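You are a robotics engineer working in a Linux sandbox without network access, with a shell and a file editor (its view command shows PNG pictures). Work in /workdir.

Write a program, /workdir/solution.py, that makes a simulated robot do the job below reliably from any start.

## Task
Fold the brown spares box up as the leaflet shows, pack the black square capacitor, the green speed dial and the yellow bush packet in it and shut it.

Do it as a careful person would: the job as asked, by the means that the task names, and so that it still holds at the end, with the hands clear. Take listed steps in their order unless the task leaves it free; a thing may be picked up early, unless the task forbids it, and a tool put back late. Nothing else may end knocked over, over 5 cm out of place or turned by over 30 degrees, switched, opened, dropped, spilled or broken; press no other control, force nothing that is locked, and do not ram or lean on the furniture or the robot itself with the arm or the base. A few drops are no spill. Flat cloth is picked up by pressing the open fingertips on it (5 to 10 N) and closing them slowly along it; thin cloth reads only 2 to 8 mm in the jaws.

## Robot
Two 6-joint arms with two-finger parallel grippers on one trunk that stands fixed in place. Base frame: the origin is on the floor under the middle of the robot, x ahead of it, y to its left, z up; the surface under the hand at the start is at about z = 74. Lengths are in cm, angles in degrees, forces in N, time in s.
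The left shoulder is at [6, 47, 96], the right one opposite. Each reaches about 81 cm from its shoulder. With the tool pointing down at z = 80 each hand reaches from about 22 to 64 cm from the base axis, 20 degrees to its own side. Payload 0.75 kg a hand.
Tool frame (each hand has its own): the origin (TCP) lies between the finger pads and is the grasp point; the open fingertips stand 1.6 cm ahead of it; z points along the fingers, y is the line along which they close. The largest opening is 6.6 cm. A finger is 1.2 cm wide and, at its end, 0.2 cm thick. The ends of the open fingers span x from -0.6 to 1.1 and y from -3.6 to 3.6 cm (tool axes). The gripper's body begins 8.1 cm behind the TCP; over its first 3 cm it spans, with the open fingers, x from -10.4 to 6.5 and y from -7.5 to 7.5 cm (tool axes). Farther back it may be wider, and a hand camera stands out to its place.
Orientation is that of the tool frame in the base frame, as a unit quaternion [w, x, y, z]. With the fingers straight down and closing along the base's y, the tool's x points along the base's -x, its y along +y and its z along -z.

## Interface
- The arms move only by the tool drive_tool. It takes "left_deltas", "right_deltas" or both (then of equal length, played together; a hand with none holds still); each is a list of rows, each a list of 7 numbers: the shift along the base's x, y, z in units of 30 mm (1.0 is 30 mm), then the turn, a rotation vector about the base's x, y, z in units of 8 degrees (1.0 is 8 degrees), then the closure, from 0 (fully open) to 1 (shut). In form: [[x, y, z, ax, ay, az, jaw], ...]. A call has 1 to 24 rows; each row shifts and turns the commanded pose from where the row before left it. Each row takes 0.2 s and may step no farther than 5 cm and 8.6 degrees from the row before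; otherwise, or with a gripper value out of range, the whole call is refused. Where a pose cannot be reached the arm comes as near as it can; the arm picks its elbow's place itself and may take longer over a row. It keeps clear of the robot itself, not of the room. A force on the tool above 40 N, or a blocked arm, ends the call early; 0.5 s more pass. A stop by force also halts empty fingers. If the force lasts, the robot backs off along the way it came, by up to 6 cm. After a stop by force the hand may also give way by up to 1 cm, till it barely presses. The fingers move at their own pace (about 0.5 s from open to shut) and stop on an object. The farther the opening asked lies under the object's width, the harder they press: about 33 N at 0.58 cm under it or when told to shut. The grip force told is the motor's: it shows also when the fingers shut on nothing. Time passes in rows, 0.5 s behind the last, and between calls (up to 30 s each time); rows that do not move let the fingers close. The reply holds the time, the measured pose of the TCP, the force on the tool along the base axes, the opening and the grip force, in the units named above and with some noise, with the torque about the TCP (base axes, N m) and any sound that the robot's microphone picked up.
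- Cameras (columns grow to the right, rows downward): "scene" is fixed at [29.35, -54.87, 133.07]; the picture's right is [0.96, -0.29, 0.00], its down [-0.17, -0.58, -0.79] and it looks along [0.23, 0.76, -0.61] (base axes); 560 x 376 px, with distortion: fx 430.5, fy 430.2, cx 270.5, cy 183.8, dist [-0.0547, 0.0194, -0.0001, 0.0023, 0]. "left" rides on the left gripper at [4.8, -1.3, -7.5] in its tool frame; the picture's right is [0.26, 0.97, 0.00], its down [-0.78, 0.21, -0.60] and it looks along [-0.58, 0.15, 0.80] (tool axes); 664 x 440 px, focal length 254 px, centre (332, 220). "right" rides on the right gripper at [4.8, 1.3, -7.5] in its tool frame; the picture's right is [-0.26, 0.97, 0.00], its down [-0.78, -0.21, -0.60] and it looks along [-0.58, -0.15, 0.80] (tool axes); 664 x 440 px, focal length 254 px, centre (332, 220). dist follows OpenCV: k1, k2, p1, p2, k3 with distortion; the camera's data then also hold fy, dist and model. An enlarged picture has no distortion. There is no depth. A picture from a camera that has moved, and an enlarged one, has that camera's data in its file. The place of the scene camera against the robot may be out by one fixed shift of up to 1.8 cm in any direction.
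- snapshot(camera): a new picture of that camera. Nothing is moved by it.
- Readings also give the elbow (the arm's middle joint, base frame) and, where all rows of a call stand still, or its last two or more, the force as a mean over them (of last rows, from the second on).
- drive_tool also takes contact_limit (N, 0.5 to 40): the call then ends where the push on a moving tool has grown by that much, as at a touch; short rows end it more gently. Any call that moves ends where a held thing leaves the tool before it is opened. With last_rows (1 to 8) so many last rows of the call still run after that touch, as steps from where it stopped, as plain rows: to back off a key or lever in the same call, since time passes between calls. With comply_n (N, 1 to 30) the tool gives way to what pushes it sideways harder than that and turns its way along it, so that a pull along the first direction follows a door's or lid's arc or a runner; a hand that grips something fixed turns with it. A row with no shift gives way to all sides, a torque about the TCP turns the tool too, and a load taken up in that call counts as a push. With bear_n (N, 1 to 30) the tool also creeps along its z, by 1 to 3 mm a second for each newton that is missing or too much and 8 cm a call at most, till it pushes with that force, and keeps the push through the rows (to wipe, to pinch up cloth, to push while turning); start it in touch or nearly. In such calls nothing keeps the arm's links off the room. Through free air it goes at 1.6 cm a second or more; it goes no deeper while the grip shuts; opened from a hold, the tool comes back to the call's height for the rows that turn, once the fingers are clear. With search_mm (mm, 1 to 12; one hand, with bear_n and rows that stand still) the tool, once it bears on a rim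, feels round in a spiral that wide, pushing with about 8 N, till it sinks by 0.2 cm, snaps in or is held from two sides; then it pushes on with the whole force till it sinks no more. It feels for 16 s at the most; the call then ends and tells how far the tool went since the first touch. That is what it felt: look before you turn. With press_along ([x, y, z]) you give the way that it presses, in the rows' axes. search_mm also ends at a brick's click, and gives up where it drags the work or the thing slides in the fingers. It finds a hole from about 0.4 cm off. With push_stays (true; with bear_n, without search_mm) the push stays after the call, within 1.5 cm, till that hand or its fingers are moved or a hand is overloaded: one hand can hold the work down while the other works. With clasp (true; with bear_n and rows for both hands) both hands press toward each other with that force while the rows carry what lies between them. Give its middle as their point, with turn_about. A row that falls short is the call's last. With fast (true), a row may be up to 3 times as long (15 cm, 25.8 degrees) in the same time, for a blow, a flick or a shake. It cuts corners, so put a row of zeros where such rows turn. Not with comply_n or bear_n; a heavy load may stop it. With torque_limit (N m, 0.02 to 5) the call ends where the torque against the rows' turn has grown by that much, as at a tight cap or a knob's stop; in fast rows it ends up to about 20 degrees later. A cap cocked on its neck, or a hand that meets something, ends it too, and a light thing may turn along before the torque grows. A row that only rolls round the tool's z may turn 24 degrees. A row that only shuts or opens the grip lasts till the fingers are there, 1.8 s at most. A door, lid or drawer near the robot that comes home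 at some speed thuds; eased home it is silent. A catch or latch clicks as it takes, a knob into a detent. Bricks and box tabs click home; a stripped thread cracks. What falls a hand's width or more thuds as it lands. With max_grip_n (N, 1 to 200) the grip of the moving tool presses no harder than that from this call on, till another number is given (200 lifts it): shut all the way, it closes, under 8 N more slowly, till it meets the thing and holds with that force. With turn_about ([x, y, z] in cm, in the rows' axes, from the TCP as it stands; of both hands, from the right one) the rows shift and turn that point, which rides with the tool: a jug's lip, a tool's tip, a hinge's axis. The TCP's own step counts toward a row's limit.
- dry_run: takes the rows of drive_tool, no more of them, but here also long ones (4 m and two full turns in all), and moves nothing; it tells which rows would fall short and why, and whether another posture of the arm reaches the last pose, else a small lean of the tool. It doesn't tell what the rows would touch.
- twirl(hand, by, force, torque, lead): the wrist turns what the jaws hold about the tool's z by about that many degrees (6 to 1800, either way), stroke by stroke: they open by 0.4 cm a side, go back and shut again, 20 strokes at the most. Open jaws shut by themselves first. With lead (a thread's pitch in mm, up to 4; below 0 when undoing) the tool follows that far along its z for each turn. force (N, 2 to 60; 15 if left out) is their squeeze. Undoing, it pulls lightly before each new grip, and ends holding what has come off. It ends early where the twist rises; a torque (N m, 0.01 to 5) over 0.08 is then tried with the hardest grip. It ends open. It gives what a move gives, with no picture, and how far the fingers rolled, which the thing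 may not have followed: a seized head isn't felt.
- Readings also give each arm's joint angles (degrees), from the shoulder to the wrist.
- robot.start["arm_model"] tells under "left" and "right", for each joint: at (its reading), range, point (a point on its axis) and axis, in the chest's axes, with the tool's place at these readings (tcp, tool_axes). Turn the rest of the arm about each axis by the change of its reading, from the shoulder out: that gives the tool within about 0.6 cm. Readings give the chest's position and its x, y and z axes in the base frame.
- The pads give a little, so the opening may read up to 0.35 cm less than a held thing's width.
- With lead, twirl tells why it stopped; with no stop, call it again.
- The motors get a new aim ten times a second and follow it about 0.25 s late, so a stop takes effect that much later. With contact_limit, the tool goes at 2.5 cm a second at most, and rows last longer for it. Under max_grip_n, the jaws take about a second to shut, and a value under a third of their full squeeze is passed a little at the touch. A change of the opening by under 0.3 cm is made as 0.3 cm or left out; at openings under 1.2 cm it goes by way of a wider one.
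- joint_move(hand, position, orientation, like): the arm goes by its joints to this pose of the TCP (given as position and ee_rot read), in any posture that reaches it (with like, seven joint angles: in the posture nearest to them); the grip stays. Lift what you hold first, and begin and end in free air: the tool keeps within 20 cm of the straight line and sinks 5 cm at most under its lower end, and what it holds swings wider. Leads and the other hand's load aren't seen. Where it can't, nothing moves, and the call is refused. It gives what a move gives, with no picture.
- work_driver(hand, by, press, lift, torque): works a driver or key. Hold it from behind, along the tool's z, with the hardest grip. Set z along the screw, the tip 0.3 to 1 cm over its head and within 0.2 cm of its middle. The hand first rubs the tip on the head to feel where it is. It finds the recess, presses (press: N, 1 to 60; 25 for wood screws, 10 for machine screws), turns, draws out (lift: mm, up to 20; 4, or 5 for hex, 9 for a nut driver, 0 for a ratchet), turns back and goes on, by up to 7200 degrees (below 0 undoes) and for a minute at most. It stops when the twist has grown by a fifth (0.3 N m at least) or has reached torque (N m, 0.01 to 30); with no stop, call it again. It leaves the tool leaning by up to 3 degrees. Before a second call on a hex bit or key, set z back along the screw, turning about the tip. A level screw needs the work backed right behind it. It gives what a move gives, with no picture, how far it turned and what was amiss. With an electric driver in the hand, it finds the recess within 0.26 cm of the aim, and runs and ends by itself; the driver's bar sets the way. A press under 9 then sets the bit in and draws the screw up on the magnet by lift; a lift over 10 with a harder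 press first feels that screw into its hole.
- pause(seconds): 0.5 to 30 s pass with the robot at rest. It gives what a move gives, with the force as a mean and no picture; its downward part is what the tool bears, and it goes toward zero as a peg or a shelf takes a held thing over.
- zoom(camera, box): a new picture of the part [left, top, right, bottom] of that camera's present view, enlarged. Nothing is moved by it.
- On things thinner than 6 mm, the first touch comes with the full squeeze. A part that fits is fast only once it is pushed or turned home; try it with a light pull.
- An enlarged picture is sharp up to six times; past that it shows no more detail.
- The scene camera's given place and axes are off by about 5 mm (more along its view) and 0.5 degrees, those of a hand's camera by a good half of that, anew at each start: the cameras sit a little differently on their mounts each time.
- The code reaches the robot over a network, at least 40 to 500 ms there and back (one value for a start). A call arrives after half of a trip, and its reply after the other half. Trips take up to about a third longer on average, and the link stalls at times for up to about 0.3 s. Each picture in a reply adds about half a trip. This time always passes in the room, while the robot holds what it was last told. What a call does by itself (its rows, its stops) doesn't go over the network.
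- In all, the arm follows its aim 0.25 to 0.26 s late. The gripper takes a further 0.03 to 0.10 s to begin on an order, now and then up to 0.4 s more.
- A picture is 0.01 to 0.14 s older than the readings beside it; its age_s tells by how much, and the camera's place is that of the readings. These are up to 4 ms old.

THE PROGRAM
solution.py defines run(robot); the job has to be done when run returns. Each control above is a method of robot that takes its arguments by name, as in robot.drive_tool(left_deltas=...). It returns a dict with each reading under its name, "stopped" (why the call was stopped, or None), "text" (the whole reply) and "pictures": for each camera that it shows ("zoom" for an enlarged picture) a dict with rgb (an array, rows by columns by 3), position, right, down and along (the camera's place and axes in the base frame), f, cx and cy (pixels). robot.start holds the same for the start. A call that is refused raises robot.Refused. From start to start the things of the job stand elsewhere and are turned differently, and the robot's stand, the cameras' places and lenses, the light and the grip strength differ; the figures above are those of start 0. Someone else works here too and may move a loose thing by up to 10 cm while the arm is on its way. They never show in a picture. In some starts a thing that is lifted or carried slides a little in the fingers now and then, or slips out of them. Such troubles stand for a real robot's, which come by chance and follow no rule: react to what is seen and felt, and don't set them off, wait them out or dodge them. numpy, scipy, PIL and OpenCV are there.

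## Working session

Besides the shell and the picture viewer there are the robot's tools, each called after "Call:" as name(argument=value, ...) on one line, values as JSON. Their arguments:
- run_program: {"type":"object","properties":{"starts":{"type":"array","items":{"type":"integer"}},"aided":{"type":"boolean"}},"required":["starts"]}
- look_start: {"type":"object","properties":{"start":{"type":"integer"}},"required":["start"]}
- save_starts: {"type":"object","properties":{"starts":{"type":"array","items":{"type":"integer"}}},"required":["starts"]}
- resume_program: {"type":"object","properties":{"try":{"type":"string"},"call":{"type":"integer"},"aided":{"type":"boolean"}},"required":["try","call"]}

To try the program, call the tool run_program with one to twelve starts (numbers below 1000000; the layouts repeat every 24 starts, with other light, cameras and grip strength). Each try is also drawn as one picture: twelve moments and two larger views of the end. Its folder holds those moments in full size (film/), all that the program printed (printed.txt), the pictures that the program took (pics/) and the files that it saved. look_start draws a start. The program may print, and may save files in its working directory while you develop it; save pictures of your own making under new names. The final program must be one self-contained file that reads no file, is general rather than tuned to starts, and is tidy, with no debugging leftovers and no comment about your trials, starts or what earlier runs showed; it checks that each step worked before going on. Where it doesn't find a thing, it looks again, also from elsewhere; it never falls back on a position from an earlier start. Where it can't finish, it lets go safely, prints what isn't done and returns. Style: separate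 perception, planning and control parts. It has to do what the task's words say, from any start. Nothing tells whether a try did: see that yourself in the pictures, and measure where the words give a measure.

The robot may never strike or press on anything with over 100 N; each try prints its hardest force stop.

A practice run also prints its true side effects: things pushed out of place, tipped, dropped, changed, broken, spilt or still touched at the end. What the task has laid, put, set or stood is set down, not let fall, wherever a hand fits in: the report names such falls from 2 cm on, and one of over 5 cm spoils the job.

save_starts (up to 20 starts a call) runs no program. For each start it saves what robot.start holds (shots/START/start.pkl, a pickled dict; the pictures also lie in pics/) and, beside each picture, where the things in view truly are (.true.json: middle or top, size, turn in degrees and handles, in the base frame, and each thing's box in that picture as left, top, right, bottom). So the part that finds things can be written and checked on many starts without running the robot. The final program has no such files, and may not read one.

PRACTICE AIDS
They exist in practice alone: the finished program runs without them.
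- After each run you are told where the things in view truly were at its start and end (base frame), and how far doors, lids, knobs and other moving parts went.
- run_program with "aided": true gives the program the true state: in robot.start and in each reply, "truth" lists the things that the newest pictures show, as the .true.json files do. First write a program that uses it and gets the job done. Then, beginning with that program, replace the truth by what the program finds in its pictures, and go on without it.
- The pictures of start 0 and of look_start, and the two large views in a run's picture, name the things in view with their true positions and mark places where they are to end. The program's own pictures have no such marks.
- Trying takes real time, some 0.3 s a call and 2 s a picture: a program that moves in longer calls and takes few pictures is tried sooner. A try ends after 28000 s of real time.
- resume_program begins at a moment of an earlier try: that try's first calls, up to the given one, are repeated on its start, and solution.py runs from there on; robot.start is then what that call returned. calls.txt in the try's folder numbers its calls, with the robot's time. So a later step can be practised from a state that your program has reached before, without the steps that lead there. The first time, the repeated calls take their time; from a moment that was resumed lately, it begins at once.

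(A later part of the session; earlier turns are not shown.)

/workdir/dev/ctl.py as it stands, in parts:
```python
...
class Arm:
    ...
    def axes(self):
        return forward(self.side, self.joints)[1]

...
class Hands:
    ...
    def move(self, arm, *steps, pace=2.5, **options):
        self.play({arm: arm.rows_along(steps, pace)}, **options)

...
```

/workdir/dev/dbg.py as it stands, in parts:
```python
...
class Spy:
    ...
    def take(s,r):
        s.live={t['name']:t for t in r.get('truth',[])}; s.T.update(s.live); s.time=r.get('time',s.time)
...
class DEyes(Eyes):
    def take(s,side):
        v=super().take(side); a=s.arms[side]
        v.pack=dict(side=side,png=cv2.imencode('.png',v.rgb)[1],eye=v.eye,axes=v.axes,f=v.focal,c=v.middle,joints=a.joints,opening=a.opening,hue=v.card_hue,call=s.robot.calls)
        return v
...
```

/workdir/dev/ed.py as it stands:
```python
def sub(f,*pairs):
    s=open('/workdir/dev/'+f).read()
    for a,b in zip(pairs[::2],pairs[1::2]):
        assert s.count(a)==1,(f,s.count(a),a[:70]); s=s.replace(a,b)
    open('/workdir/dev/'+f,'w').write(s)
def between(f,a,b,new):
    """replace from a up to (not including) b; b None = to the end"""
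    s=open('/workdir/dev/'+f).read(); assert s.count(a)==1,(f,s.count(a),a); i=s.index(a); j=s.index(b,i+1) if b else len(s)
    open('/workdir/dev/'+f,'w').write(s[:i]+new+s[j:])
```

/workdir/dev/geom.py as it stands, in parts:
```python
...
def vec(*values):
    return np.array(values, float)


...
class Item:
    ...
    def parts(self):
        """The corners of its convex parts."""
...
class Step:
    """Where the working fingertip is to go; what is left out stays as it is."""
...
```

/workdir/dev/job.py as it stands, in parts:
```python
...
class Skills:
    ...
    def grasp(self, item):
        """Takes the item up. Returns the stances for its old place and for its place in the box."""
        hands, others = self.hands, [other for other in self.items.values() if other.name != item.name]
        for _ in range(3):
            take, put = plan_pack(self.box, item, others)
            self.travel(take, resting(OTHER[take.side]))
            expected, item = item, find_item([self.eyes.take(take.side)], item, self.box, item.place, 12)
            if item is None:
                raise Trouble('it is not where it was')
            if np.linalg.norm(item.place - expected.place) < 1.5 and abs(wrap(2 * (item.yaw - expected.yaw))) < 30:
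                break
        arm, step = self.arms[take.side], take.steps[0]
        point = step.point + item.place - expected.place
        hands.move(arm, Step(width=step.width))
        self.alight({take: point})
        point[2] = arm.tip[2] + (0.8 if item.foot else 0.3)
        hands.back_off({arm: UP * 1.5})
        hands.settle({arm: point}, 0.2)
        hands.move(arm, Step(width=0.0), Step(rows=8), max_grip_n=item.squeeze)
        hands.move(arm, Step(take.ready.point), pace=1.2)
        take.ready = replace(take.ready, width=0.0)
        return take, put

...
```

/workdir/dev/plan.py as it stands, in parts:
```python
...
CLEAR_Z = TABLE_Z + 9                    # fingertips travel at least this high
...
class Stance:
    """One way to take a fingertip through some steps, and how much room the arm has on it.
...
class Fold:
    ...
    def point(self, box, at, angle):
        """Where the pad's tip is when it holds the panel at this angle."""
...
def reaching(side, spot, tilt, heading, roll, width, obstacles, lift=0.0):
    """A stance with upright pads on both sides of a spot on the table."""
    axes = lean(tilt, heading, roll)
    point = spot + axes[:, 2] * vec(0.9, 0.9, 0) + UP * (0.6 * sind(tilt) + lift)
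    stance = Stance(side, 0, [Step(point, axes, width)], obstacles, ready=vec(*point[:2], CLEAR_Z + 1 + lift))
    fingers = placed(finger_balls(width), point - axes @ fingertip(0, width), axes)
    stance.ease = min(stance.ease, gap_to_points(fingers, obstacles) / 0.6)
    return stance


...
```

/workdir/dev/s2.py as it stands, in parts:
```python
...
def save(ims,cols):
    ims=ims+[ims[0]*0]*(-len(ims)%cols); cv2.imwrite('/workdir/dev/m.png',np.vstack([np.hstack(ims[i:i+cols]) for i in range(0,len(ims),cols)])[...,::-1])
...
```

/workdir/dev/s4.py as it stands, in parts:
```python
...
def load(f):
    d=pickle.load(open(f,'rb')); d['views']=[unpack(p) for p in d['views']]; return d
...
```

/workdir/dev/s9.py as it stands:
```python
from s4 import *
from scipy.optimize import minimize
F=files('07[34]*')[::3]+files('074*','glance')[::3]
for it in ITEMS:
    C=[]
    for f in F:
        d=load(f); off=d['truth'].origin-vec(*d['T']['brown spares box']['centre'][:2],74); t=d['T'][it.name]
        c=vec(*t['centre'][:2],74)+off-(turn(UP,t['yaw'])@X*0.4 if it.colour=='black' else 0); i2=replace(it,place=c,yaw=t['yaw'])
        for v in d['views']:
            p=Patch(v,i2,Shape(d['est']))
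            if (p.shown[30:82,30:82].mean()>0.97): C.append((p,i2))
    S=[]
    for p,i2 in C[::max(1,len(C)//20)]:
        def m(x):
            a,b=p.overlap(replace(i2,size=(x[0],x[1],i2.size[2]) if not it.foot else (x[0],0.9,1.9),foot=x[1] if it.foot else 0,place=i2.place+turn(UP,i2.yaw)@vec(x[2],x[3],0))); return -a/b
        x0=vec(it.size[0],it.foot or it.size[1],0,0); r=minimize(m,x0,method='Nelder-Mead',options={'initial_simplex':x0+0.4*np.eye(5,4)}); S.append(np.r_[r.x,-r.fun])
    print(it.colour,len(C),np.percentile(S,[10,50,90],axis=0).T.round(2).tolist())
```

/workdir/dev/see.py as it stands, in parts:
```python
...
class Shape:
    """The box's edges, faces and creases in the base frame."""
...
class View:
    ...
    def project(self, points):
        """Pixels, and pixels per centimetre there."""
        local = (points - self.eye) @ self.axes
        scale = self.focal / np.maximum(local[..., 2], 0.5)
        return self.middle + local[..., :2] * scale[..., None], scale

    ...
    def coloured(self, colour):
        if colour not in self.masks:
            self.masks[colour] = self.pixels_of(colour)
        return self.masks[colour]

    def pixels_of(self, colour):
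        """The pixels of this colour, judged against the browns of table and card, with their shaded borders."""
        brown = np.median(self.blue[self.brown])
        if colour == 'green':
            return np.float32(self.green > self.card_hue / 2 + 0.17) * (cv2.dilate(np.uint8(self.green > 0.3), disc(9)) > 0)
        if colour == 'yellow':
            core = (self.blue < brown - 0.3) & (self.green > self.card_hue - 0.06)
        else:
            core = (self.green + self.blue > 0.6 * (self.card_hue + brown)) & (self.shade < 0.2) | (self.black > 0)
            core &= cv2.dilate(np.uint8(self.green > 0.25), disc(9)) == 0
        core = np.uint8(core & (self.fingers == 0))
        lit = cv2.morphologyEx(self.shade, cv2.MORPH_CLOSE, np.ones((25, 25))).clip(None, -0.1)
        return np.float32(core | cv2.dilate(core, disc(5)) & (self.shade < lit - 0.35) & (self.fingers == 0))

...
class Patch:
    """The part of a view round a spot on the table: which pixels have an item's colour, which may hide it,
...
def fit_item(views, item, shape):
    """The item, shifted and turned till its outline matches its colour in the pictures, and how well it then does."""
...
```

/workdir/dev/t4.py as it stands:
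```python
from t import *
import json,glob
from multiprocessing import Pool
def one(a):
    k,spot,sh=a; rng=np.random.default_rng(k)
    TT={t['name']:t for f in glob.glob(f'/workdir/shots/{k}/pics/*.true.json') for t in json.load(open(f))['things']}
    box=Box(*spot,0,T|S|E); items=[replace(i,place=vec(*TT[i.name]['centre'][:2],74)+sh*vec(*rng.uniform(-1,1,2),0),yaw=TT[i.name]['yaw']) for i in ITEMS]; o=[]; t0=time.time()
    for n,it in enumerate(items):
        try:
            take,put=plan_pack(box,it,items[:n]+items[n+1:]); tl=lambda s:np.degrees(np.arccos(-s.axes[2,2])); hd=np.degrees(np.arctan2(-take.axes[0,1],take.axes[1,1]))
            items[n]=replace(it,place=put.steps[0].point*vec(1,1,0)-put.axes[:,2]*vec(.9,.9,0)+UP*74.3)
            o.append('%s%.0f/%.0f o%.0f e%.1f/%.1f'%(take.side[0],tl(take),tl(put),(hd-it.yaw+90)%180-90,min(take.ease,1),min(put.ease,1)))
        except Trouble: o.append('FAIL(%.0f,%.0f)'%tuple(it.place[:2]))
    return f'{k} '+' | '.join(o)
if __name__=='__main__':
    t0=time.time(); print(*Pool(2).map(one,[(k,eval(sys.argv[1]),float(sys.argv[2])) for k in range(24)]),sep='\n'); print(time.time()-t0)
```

```bash
cd /workdir/dev; ./L 1 150; grep -n -A14 "> pack yellow" ../runs/075*/more.txt | head -40 | cut -c1-170
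```

```text
## runs/075_start10
resumed 074_start10/ck/891.9.pkl step 9
> carry L 920s c550 q0.82/218 (34.8,-3.2,-1) front=90(-5) 
> pack black square capacitor   item black [64.1 26.2][-0.2  0.5  3.4]
L 966s c580 q0.87/218 (34.6,-3.2,-1)[ 0.5 -0.   0.4] front=90(-5) fs=89(+4) 
> pack green speed dial   item green [61.5 10.8][ 0.1  0.2 17. ]
  item green [61.5 10.8][ 0.1  0.2 -1. ]
  item green [61.4 10.7][0.  0.1 5. ]
L 1004s c605 q0.85/224 (34.6,-3.2,-1)[ 0.5 -0.3  0.4] front=90(-6) 
> pack green speed dial   item green [53.5  9.8][0.1 0.  3. ]
L 1046s c633 q0.86/221 (34.7,-3.3,-1) front=90(-6) 
> pack yellow bush packet   item yellow None
PRINT 1050.1 While trying to pack the yellow bush packet: it is not where it was
L 1056s c640 q0.86/217 (34.7,-3.3,-1)[ 0.5 -0.2  0.3] front=90(-6) 
> pack yellow bush packet   item yellow None
PRINT 1060.0 While trying to pack the yellow bush packet: it is not where it was
L 1066s c647 q0.87/216 (34.7,-3.3,-1) front=90(-5) 
> pack yellow bush packet   item yellow None
PRINT 1069.9 While trying to pack the yellow bush packet: it is not where it was
L 1076s c654 q0.87/216 (34.7,-3.3,-1) front=90(-5) 
> pack yellow bush packet   item yellow None
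PRINT 1080.1 While trying to pack the yellow bush packet: it is not where it was
L 1086s c661 q0.88/220 (34.7,-3.3,-1)[0.5 0.  0.2] front=90(-6) 
> pack yellow bush packet   item yellow None
PRINT 1090.1 While trying to pack the yellow bush packet: it is not where it was
L 1096s c668 q0.84/220 (34.7,-3.3,-1)[ 0.5 -0.2  0.3] front=90(-5) 
> pack yellow bush packet   item yellow None
PRINT 1100.1 While trying to pack the yellow bush packet: it is not where it was
L 1106s c675 q0.86/220 (34.7,-3.3,-1)[ 0.5 -0.2  0.3] front=90(-6) 
> pack yellow bush packet   item yellow None
PRINT 1109.8 While trying to pack the yellow bush packet: it is not where it was
L 1116s c682 q0.88/218 (34.7,-3.3,-1)[ 0.5 -0.2  0.3] front=90(-6) 
FAIL step 12 1116.0 could not pack the yellow bush packet
132:> pack yellow bush packet
133-travel r tilt54 az48 x[-0.4 -0.4 -0.8] f0 e0.2 l tilt10 az-30 x[-0.9  0.5 -0.2] f0 e4.0
134-  634 1050.1 r[28.7 2.2 9.1] F[-4 -3 2.] w6.6 l[-2.9 33.6 25.6] F[ 3 -3 1.] w6.6  
135-  item yellow None
136-PRINT 1050.1 While trying to pack the yellow bush packet: it is not where it was
137-travel l tilt28 az-119 x[-0.9  0.3  0.1] f0 e4.0 r tilt22 az83 x[-0.9 -0.3 -0.2] f0 e5.0
138-  636 1053.8 l[ 0.4 17 28.8] F[-5 2 -2.] w6.6 r[-7.1 -7.1 29.9] F[3 3 1.] w6.6  
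139-L 1056s c640 q0.86/217 (34.7,-3.3,-1)[ 0.5 -0.2  0.3] front=90(-6) 
140-  item black [38.4 -5.7][ 0.4  0.  -0.7]
141-  item green [37.9  0.4][0.3 0.1 0. ]
142-  item yellow [63.3 -1.7][ 0.3  0.1 -2.2]
143:> pack yellow bush packet
144-travel r tilt54 az49 x[-0.4 -0.4 -0.8] f0 e0.1 l tilt10 az-30 x[-0.9  0.5 -0.2] f0 e4.0
145-  641 1060.0 r[28.2 2.1 8.9] F[-6 -4 2.] w6.6 l[-2.6 33.3 25.5] F[ 3 -3 2.] w6.6  
146-  item yellow None
147-PRINT 1060.0 While trying to pack the yellow bush packet: it is not where it was
148-travel l tilt28 az-119 x[-0.9  0.3  0.1] f0 e4.0 r tilt22 az83 x[-0.9 -0.3 -0.2] f0 e5.0
149-  643 1063.7 l[ 0.3 17.1 28.8] F[-4 2 -1.] w6.6 r[-7.1 -7.3 29.9] F[3 4 0.] w6.6  
150-L 1066s c647 q0.87/216 (34.7,-3.3,-1) front=90(-5) 
151-  item black [38.4 -5.7][0.4 0.  0.6]
152-  item green [38.   0.3][ 0.4 -0.   0. ]
153-  item yellow [63.2 -1.7][ 0.3  0.1 -2.6]
154:> pack yellow bush packet
155-travel r tilt54 az48 x[-0.4 -0.4 -0.8] f0 e0.2 l tilt10 az-30 x[-0.9  0.5 -0.2] f0 e4.0
156-  648 1069.9 r[28.2 2.2 8.9] F[-5 -3 2.] w6.6 l[-2.6 33.4 25.5] F[ 3 -3 2.] w6.6  
157-  item yellow None
158-PRINT 1069.9 While trying to pack the yellow bush packet: it is not where it was
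159-travel l tilt28 az-119 x[-0.9  0.3  0.1] f0 e4.0 r tilt22 az83 x[-0.9 -0.3 -0.2] f0 e5.0
160-  650 1073.8 l[ 0.5 17.1 28.8] F[-4 2 -1.] w6.6 r[-7.1 -7.3 29.9] F[2 3 0.] w6.6  
161-L 1076s c654 q0.87/216 (34.7,-3.3,-1) front=90(-5) 
162-  item black [38.3 -5.7][ 0.3  0.1 -0.5]
163-  item green [38.   0.3][0.4 0.  0. ]
164-  item yellow [63.2 -1.7][ 0.3  0.1 -1.9]
165:> pack yellow bush packet
166-travel r tilt54 az49 x[-0.4 -0.4 -0.8] f0 e0.1 l tilt10 az-30 x[-0.9  0.5 -0.2] f0 e4.0
167-  655 1080.1 r[28.5 2.4 9 ] F[-5 -4 1.] w6.6 l[-2.7 33.5 25.6] F[ 4 -2 2.] w6.6  
168-  item yellow None
169-PRINT 1080.1 While trying to pack the yellow bush packet: it is not where it was
170-travel l tilt28 az-119 x[-0.9  0.3  0.1] f0 e4.0 r tilt22 az83 x[-0.9 -0.3 -0.2] f0 e5.0
171-  657 1084.0 l[ 0.3 16.9 28.9] F[-4 3 -2.] w6.6 r[-7.2 -7.5 29.8] F[2 4 0.] w6.6  
```

```bash
cd /workdir/dev; ./M 075 551 604 125
```

```text
551 l[27.8 28.8 9.5] F[-7 2 1] w6.6 r[-2.1 -26.6 25.5] F[3 3 1] w6.6 
553 l[27.9 28.8 9.4] F[-7 2 0] w6.6 
554 l[28.8 28.8 2.5] F[-0 0 1] w6.6 
555 l[28.8 28.8 1.5] F[-2 0 1] w6.6 
556 l[28.4 29.2 0.7] F[8 -2 -1] w6.6 
557 l[28.7 29.3 1.3] F[-8 1 2] w6.6 
558 l[28.6 29.3 -0.1] F[-8 2 3] w6.6 b3 
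559 l[28.6 29.3 -0.1] F[-11 2 6] w6.6 b3 
560 l[28.4 29.4 0.2] F[8 -1 -3] w6.6 
561 l[29 29.3 1.2] F[-9 2 1] w6.6 
562 l[28.8 29.2 0.2] F[1 0 2] w6.6 
563 l[28.5 29.1 -0.1] F[-5 1 3] w3.1 black=(28.7,29.7,1.0)t0
564 l[28.2 28.4 9] F[0 0 -3] w3.1 black=(28.2,28.9,10.1)t0
565 l[3.3 -2.6 9.3] F[4 -6 -2] w3.1 black=(3.1,-2.1,10.1)t2
567 l[3.7 -2.7 4] F[1 -1 0] w3.1 black=(3.5,-2.1,4.9)t1
568 l[3.7 -2.6 2.9] F[-3 5 1] w3.1 black=(3.4,-2.1,3.8)t1
569 l[3.7 -2.8 2.5] F[-1 1 1] w3.1 black=(3.5,-2.2,3.4)t1
570 l[3.5 -2.6 2] F[1 -1 1] w3.1 black=(3.2,-2.0,2.9)t1
571 l[3.3 -2.5 0.5] F[2 -1 1] w3.1 b3 black=(3.1,-2.0,1.4)t1
572 l[3.4 -2.6 0.4] F[-2 3 7] w3.0 b3 black=(3.1,-2.0,1.3)t0
573 l[3.4 -2.6 0.4] F[0 2 5] w3.0 b3 black=(3.1,-2.0,1.2)t0
574 l[3.4 -2.6 0.4] F[-0 -1 -0] w4.5 box=(35.1,-3.9,-1) green=(26.5,14.4,0.9)t0 yellow=(28.2,2.0,0.9)t0
575 l[3.3 -2.4 8.1] F[-1 0 -3] w4.5 box=(35.0,-3.8,-1) green=(26.6,14.3,0.9)t0 yellow=(28.3,1.9,0.9)t0
576 l[0.8 16.5 30] F[1 -1 -1] w6.6 r[-7.5 -7.8 28.7] F[-2 -2 -1] w6.6 
581 l[26.4 14.4 9.8] F[-6 4 1] w6.6 r[-1.9 -26.9 25.5] F[3 2 1] w6.6 
583 l[26.8 13.9 10.6] F[-7 4 1] w6.6 r[-1.8 -26.8 24.7] F[0 0 2] w6.6 
585 l[26.4 14.2 8.9] F[2 -2 0] w6.6 r[-1.7 -26.8 25.1] F[0 1 -2] w6.6 
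587 l[26.4 14.2 8.8] F[0 -1 1] w6.6 
588 l[26.9 14.3 2.4] F[-3 2 1] w6.6 green=(20.0,13.5,1.0)t0
589 l[26.8 14.3 1.6] F[-4 3 3] w6.6 green=(18.6,13.3,0.9)t0
590 l[26.8 14.4 1.1] F[-0 0 1] w6.6 
591 l[26.6 14.4 0] F[-9 7 10] w6.5 b3 
592 l[26.7 14.4 0] F[-4 4 6] w6.5 b3 
593 l[26.4 14.6 0.5] F[5 -3 -3] w6.6 
594 l[27 14.1 1.5] F[-4 4 1] w6.6 
595 l[26.9 14.1 1.1] F[2 -2 0] w6.6 
596 l[26.7 14.2 0.8] F[2 -0 1] w6.6 
597 l[26.6 14.3 0.6] F[-3 3 2] w0.0 
598 l[26.8 14.1 9.2] F[0 -0 -3] w0.0 
599 l[26.9 14.1 9.6] F[3 -3 -2] w1.5 
600 l[27.1 14 12.1] F[-0 -1 -3] w1.5 
601 l[0.8 16.4 30.6] F[5 -4 1] w6.6 r[-7.5 -7.7 28.9] F[-2 -3 -3] w6.6 
```

```bash
cd /workdir/dev; cat > e.py <<'EOF'
from ed import *
sub('plan.py',"""    stance = Stance(side, 0, [Step(point, axes, width)], obstacles, ready=vec(*point[:2], CLEAR_Z + 1 + lift))
""","""    stance = Stance(side, 0, [Step(point, axes, width)], obstacles, ready=vec(*(point - axes[:, 2] * 9)[:2], CLEAR_Z + 1 + lift))
""")
sub('job.py',"hands.move(arm, Step(take.ready.point), pace=1.2)","hands.move(arm, Step(vec(*point[:2], CLEAR_Z + 1)), pace=1.2)")
EOF
python e.py; python t4.py '(35,-3)' 0 | grep -c FAIL
```

```text
0
```

Call:
resume_program(try="075_start10", call=633, aided=true)

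```text
start 10: the program ran to its end; ended at 1124 s after 54 calls; force stops 0; side effects: none; picture: runs/076_start10/film.png
truly, at the start (base frame, cm): brown spares box middle [41.6, 16.0, 74.1], turned -23.0 degrees; black square capacitor middle [64.7, 25.5, 74.9], turned 84.0 degrees; brown spares box inside top [41.7, 16.1, 74.3], turned -23.0 degrees; green speed dial middle [61.8, 10.0, 74.9], turned -155.0 degrees; yellow bush packet middle [63.3, -2.4, 74.9], turned 51.0 degrees; brown spares box left back ear middle [35.9, 30.1, 74.1], turned to 0.0 degrees (shut 90.0, open 0.0); brown spares box left lid wing middle [41.0, 39.6, 74.1], turned to 0.0 degrees (shut 90.0, open 0.0); brown spares box back wall middle [45.8, 26.0, 74.1], turned to -0.0 degrees (shut 90.0, open 0.0); brown spares box lid middle [49.9, 35.4, 74.1], turned to 0.0 degrees (shut 90.0, open 0.0); brown spares box left side middle [31.7, 20.2, 74.1], turned to -0.0 degrees (shut 90.0, open 0.0); brown spares box lid flap middle [53.7, 44.5, 74.1], turned to 0.0 degrees (shut 90.0, open 0.0); long spacer middle [41.8, 56.5, 78.6], turned 90.0 degrees; brown spares box right lid wing middle [59.0, 31.9, 74.1], turned to 0.0 degrees (shut 90.0, open 0.0); brown spares box right back ear middle [55.8, 21.7, 74.1], turned to 0.0 degrees (shut 90.0, open 0.0); brass thumb nut middle [36.8, 56.5, 75.5], turned 90.0 degrees; brown spares box inner wall middle [35.1, 0.6, 74.1], turned to -0.0 degrees (shut 90.0, open 0.0)
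truly, at the end (base frame, cm): brown spares box middle [35.1, -3.9, 74.1], turned -1.0 degrees; black square capacitor middle [38.2, -6.0, 75.2], turned 116.0 degrees; brown spares box inside top [35.1, -3.7, 74.3], turned -1.0 degrees; green speed dial middle [38.0, -0.3, 75.2], turned 174.0 degrees; yellow bush packet middle [63.3, -2.4, 74.9], turned 51.0 degrees; brown spares box wall top middle [34.9, -11.7, 79.5], turned to 77.3 degrees (shut 90.0, open 0.0); brown spares box left front ear middle [29.6, -11.6, 76.9], turned to 89.6 degrees (shut 90.0, open 0.0); brown spares box inner wall middle [34.9, -11.3, 77.0], turned to 101.7 degrees (shut 90.0, open 0.0); brown spares box front wall middle [34.9, -12.0, 76.8], turned to 89.6 degrees (shut 90.0, open 0.0); brown spares box left side middle [26.9, -3.7, 76.8], turned to 88.8 degrees (shut 90.0, open 0.0); brown spares box right back ear middle [40.6, 4.0, 76.9], turned to 85.5 degrees (shut 90.0, open 0.0); brown spares box left back ear middle [30.0, 4.2, 76.9], turned to 87.0 degrees (shut 90.0, open 0.0); brown spares box lid middle [35.6, 17.3, 74.2], turned to -0.0 degrees (shut 90.0, open 0.0); brown spares box back wall middle [35.4, 7.0, 74.2], turned to 0.0 degrees (shut 90.0, open 0.0); brown spares box right lid wing middle [45.4, 17.3, 74.2], turned to 0.1 degrees (shut 90.0, open 0.0); brown spares box left lid wing middle [25.9, 17.8, 74.2], turned to 0.1 degrees (shut 90.0, open 0.0)
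truly, parts that move: brown spares box left back ear turns from 90 (shut) to 0 (open) degrees: 0 at the start, 0 to 87 on the way, 87 at the end; brown spares box left lid wing turns from 90 (shut) to 0 (open) degrees: 0 at the start, 0 to 0.1 on the way, 0.1 at the end; brown spares box back wall turns from 90 (shut) to 0 (open) degrees: -0 at the start, -0 to -0 on the way, 0 at the end; brown spares box lid turns from 90 (shut) to 0 (open) degrees: 0 at the start, 0 to 0 on the way, -0 at the end; brown spares box left side turns from 90 (shut) to 0 (open) degrees: -0 at the start, -0 to 88.8 on the way, 88.8 at the end; brown spares box lid flap turns from 90 (shut) to 0 (open) degrees: 0 at the start, 0 to 0 on the way, 0 at the end; brown spares box right lid wing turns from 90 (shut) to 0 (open) degrees: 0 at the start, 0 to 0.1 on the way, 0.1 at the end; brown spares box right back ear turns from 90 (shut) to 0 (open) degrees: 0 at the start, 0 to 85.6 on the way, 85.5 at the end
```

```bash
cd /workdir/dev; ./L 1 150 | head -8; cat > s10.py <<'EOF'
from s4 import *
ims=[]
for f in sys.argv[1:]:
    d=load(f); v=d['views'][0]; it=d['item']; im=v.rgb.copy(); m=v.coloured(it.colour)>0; im[m]=im[m]*0.6+vec(100,0,100); im[v.fingers>0]=im[v.fingers>0]*0.6+vec(0,60,0)
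    for q in np.vstack(it.parts()): cv2.circle(im,tuple(np.int32(v.project(q)[0])),2,(255,0,0),-1)
    ims.append(im); print(fit_item([v],it,Shape(d['est']))[0],Patch(v,it,Shape(d['est'])).setting)
save(ims,2)
EOF
python s10.py $(ls ../runs/076*/close/*|head -1) $(ls ../runs/075*/close/*|tail -1)
```

```text
## runs/076_start10
resumed 075_start10/ck/1046.3.pkl step 11
L 1050s c638 q0.88/217 (34.7,-3.3,-1)[0.5 0.  0.3] front=90(-6) top=77(+4) inner=102 ns=89(+3) nfe=90 nbe=87 fs=89(+3) ffe=90 fbe=86 
> pack yellow bush packet   item yellow [64.9  0.4][2.  2.2 0.6]
PRINT 1054.0 While trying to pack the yellow bush packet: no hand can get at the yellow bush packet
L 1061s c645 q0.86/217 (34.7,-3.3,-1)[ 0.5 -0.2  0.3] front=90(-6) fs=89(+4) 
> pack yellow bush packet   item yellow [65.   0.5][2.1 2.3 0.6]
PRINT 1064.8 While trying to pack the yellow bush packet: no hand can get at the yellow bush packet
0.6572456823242085 0.8612252
0.4949711264982723 0.42859992
```

View /workdir/dev/m.png

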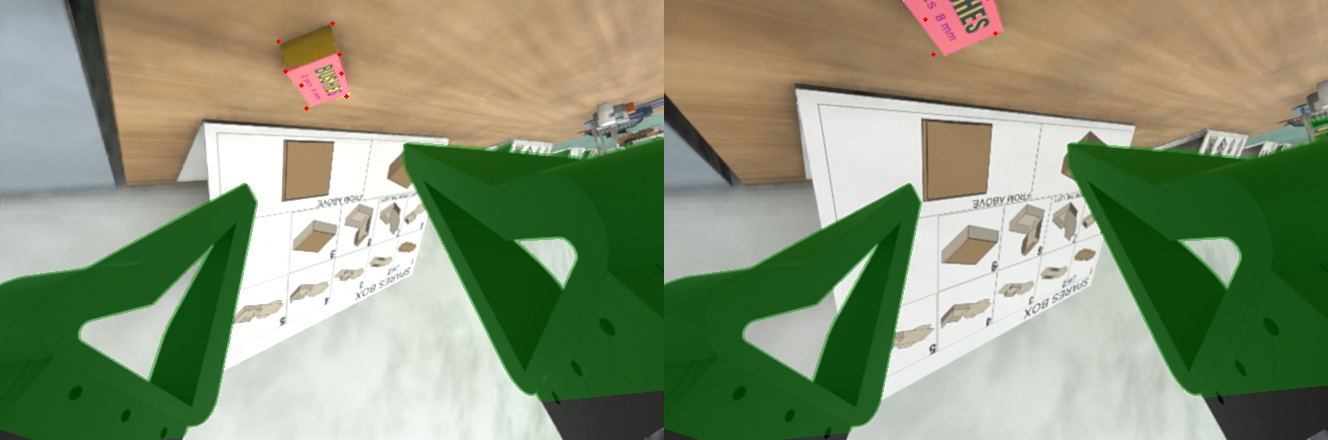

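```bash
cd /workdir/dev; cat > e.py <<'EOF'
from ed import *
sub('see.py',"core = (self.blue < brown - 0.3) & (self.green > self.card_hue - 0.06)","core = (self.blue < brown - 0.3) & (self.green > self.card_hue - 0.06) | (self.blue < brown - 0.5)")
EOF
python e.py; python s10.py $(ls ../runs/076*/close/*|head -1) $(ls ../runs/075*/close/*|tail -1);  python s7.py '07[234]*' 2 | grep -A5 yellow; python s9.py | tail -1
```

```text
0.8685041981395558 0.8612252
0.4949711264982723 0.42859992
yellow 77 ok 77 p90 [0.28 0.46 2.89] max [ 1.    0.84 21.58] match [0.69 0.82 0.88] 2nd [0. 0.] t0.03
yellow 48 [[4.75, 5.01, 5.18], [3.02, 3.24, 3.31], [-0.15, 0.07, 0.36], [-0.25, 0.05, 0.35], [0.91, 0.93, 0.97]]
```

Call:
resume_program(try="075_start10", call=633, aided=true)

```text
start 10: the program ran to its end; ended at 1434 s after 231 calls; force stops 0; side effects: none; picture: runs/077_start10/film.png
truly, at the start (base frame, cm): brown spares box middle [41.6, 16.0, 74.1], turned -23.0 degrees; black square capacitor middle [64.7, 25.5, 74.9], turned 84.0 degrees; brown spares box inside top [41.7, 16.1, 74.3], turned -23.0 degrees; green speed dial middle [61.8, 10.0, 74.9], turned -155.0 degrees; yellow bush packet middle [63.3, -2.4, 74.9], turned 51.0 degrees; brown spares box left back ear middle [35.9, 30.1, 74.1], turned to 0.0 degrees (shut 90.0, open 0.0); brown spares box left lid wing middle [41.0, 39.6, 74.1], turned to 0.0 degrees (shut 90.0, open 0.0); brown spares box back wall middle [45.8, 26.0, 74.1], turned to -0.0 degrees (shut 90.0, open 0.0); brown spares box lid middle [49.9, 35.4, 74.1], turned to 0.0 degrees (shut 90.0, open 0.0); brown spares box left side middle [31.7, 20.2, 74.1], turned to -0.0 degrees (shut 90.0, open 0.0);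 brown spares box lid flap middle [53.7, 44.5, 74.1], turned to 0.0 degrees (shut 90.0, open 0.0); long spacer middle [41.8, 56.5, 78.6], turned 90.0 degrees; brown spares box right lid wing middle [59.0, 31.9, 74.1], turned to 0.0 degrees (shut 90.0, open 0.0); brown spares box right back ear middle [55.8, 21.7, 74.1], turned to 0.0 degrees (shut 90.0, open 0.0); brass thumb nut middle [36.8, 56.5, 75.5], turned 90.0 degrees; brown spares box inner wall middle [35.1, 0.6, 74.1], turned to -0.0 degrees (shut 90.0, open 0.0)
truly, at the end (base frame, cm): brown spares box middle [40.3, -5.1, 74.1], turned 1.0 degrees; black square capacitor middle [43.5, -6.9, 75.2], turned 119.0 degrees; brown spares box inside top [40.3, -5.0, 74.3], turned 1.0 degrees; green speed dial middle [43.1, -1.3, 75.2], turned 177.0 degrees; yellow bush packet middle [37.8, -2.6, 75.2], turned 114.0 degrees; brown spares box lid flap middle [39.6, 22.2, 84.0], turned to 67.5 degrees (shut 90.0, open 0.0); brown spares box right lid wing middle [47.1, 14.8, 81.0], turned to 100.9 degrees (shut 90.0, open 0.0); brown spares box left lid wing middle [32.5, 14.4, 81.0], turned to 100.4 degrees (shut 90.0, open 0.0); brown spares box lid middle [39.8, 15.1, 79.0], turned to -0.5 degrees (shut 90.0, open 0.0); brown spares box wall top middle [40.5, -13.0, 79.5], turned to 75.0 degrees (shut 90.0, open 0.0); brown spares box inner wall middle [40.5, -12.6, 77.0], turned to 103.9 degrees (shut 90.0, open 0.0); brown spares box left side middle [32.2, -5.3, 76.8], turned to 91.4 degrees (shut 90.0, open 0.0); brown spares box front wall middle [40.5, -13.3, 76.8], turned to 89.7 degrees (shut 90.0, open 0.0); brown spares box right back ear middle [45.4, 3.0, 76.9], turned to 85.8 degrees (shut 90.0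, open 0.0); brown spares box back wall middle [40.1, 5.5, 75.2], turned to 22.1 degrees (shut 90.0, open 0.0); brown spares box left back ear middle [35.0, 2.7, 76.7], turned to 87.4 degrees (shut 90.0, open 0.0)
truly, parts that move: brown spares box left back ear turns from 90 (shut) to 0 (open) degrees: 0 at the start, 0 to 88.5 on the way, 87.4 at the end; brown spares box left lid wing turns from 90 (shut) to 0 (open) degrees: 0 at the start, 0 to 172 on the way, 100.4 at the end; brown spares box back wall turns from 90 (shut) to 0 (open) degrees: -0 at the start, -0.1 to 54.1 on the way, 22.1 at the end; brown spares box lid turns from 90 (shut) to 0 (open) degrees: 0 at the start, -0.5 to 9.4 on the way, -0.5 at the end; brown spares box left side turns from 90 (shut) to 0 (open) degrees: -0 at the start, -0 to 91.5 on the way, 91.4 at the end; brown spares box lid flap turns from 90 (shut) to 0 (open) degrees: 0 at the start, 0 to 131.3 on the way, 67.5 at the end; brown spares box right lid wing turns from 90 (shut) to 0 (open) degrees: 0 at the start, 0 to 172 on the way, 100.9 at the end; brown spares box right back ear turns from 90 (shut) to 0 (open) degrees: 0 at the start, 0 to 85.8 on the way, 85.8 at the end
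```

```bash
cd /workdir/dev; ./L 1 220 | tail -40; wc -l geom.py ctl.py plan.py see.py job.py dbg.py
```

```text
## runs/077_start10
resumed 075_start10/ck/1046.3.pkl step 11
L 1050s c638 q0.87/218 (34.7,-3.3,-1)[0.5 0.  0.3] front=90(-6) top=77(+4) inner=102 ns=89(+3) nfe=90 nbe=87 fs=89(+3) ffe=90 fbe=86 
> pack yellow bush packet   item yellow [63.3 -1.4][ 0.4  0.4 -0.8]
L 1096s c667 q0.87/219 (34.7,-3.2,-1)[ 0.5 -0.3  0.3] front=90(-6) 
> fold far wing 170 4 > carry L 1121s c680 q0.83/199 (39.4,-5.0,1)[0.5 0.  0.4] front=90(-5) top=75(+6) 
G 1170s c712 q0.81/56 (39.9,-4.5,2) front=90(-5) top=75(+6) fw=30(-15) MISS
L 1202s c725 q0.86/217 (40.0,-4.6,2) front=90(-5) top=75(+6) fw=101 
> fold near wing 170 4 G 1249s c757 q0.77/63 (40.7,-4.6,2) front=90(-5) top=75(+6) nw=40 
L 1280s c770 q0.79/236 (40.8,-4.4,2) front=90(-5) top=75(+6) nw=100 
> fold flap 128 G 1324s c803 q0.59/69 (40.9,-4.0,2) front=90(-5) top=75(+6) flap=36 
L 1345s c815 q0.78/256 (40.9,-3.9,2)[0.5 0.1 0.4] front=90(-5) top=75(+6) flap=67 
> lift_lid L 1404s c844 q0.76/222 (41.1,-3.0,2) top=75(+6) back=22(-10) lid=-0(+13) ns=91 MISS
  fixed c845
> shut PRINT 1420.0 While trying to shut the lid: the box has moved
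L 1434s c864 q0.74/197 (39.9,-4.5,1) inner=104(-5) back=22(-3) lid=-0(+3) 
FAIL step 16 1433.7 could not shut the lid
   262 geom.py
   230 ctl.py
   467 plan.py
   479 see.py
   472 job.py
   108 dbg.py
  2018 total
```

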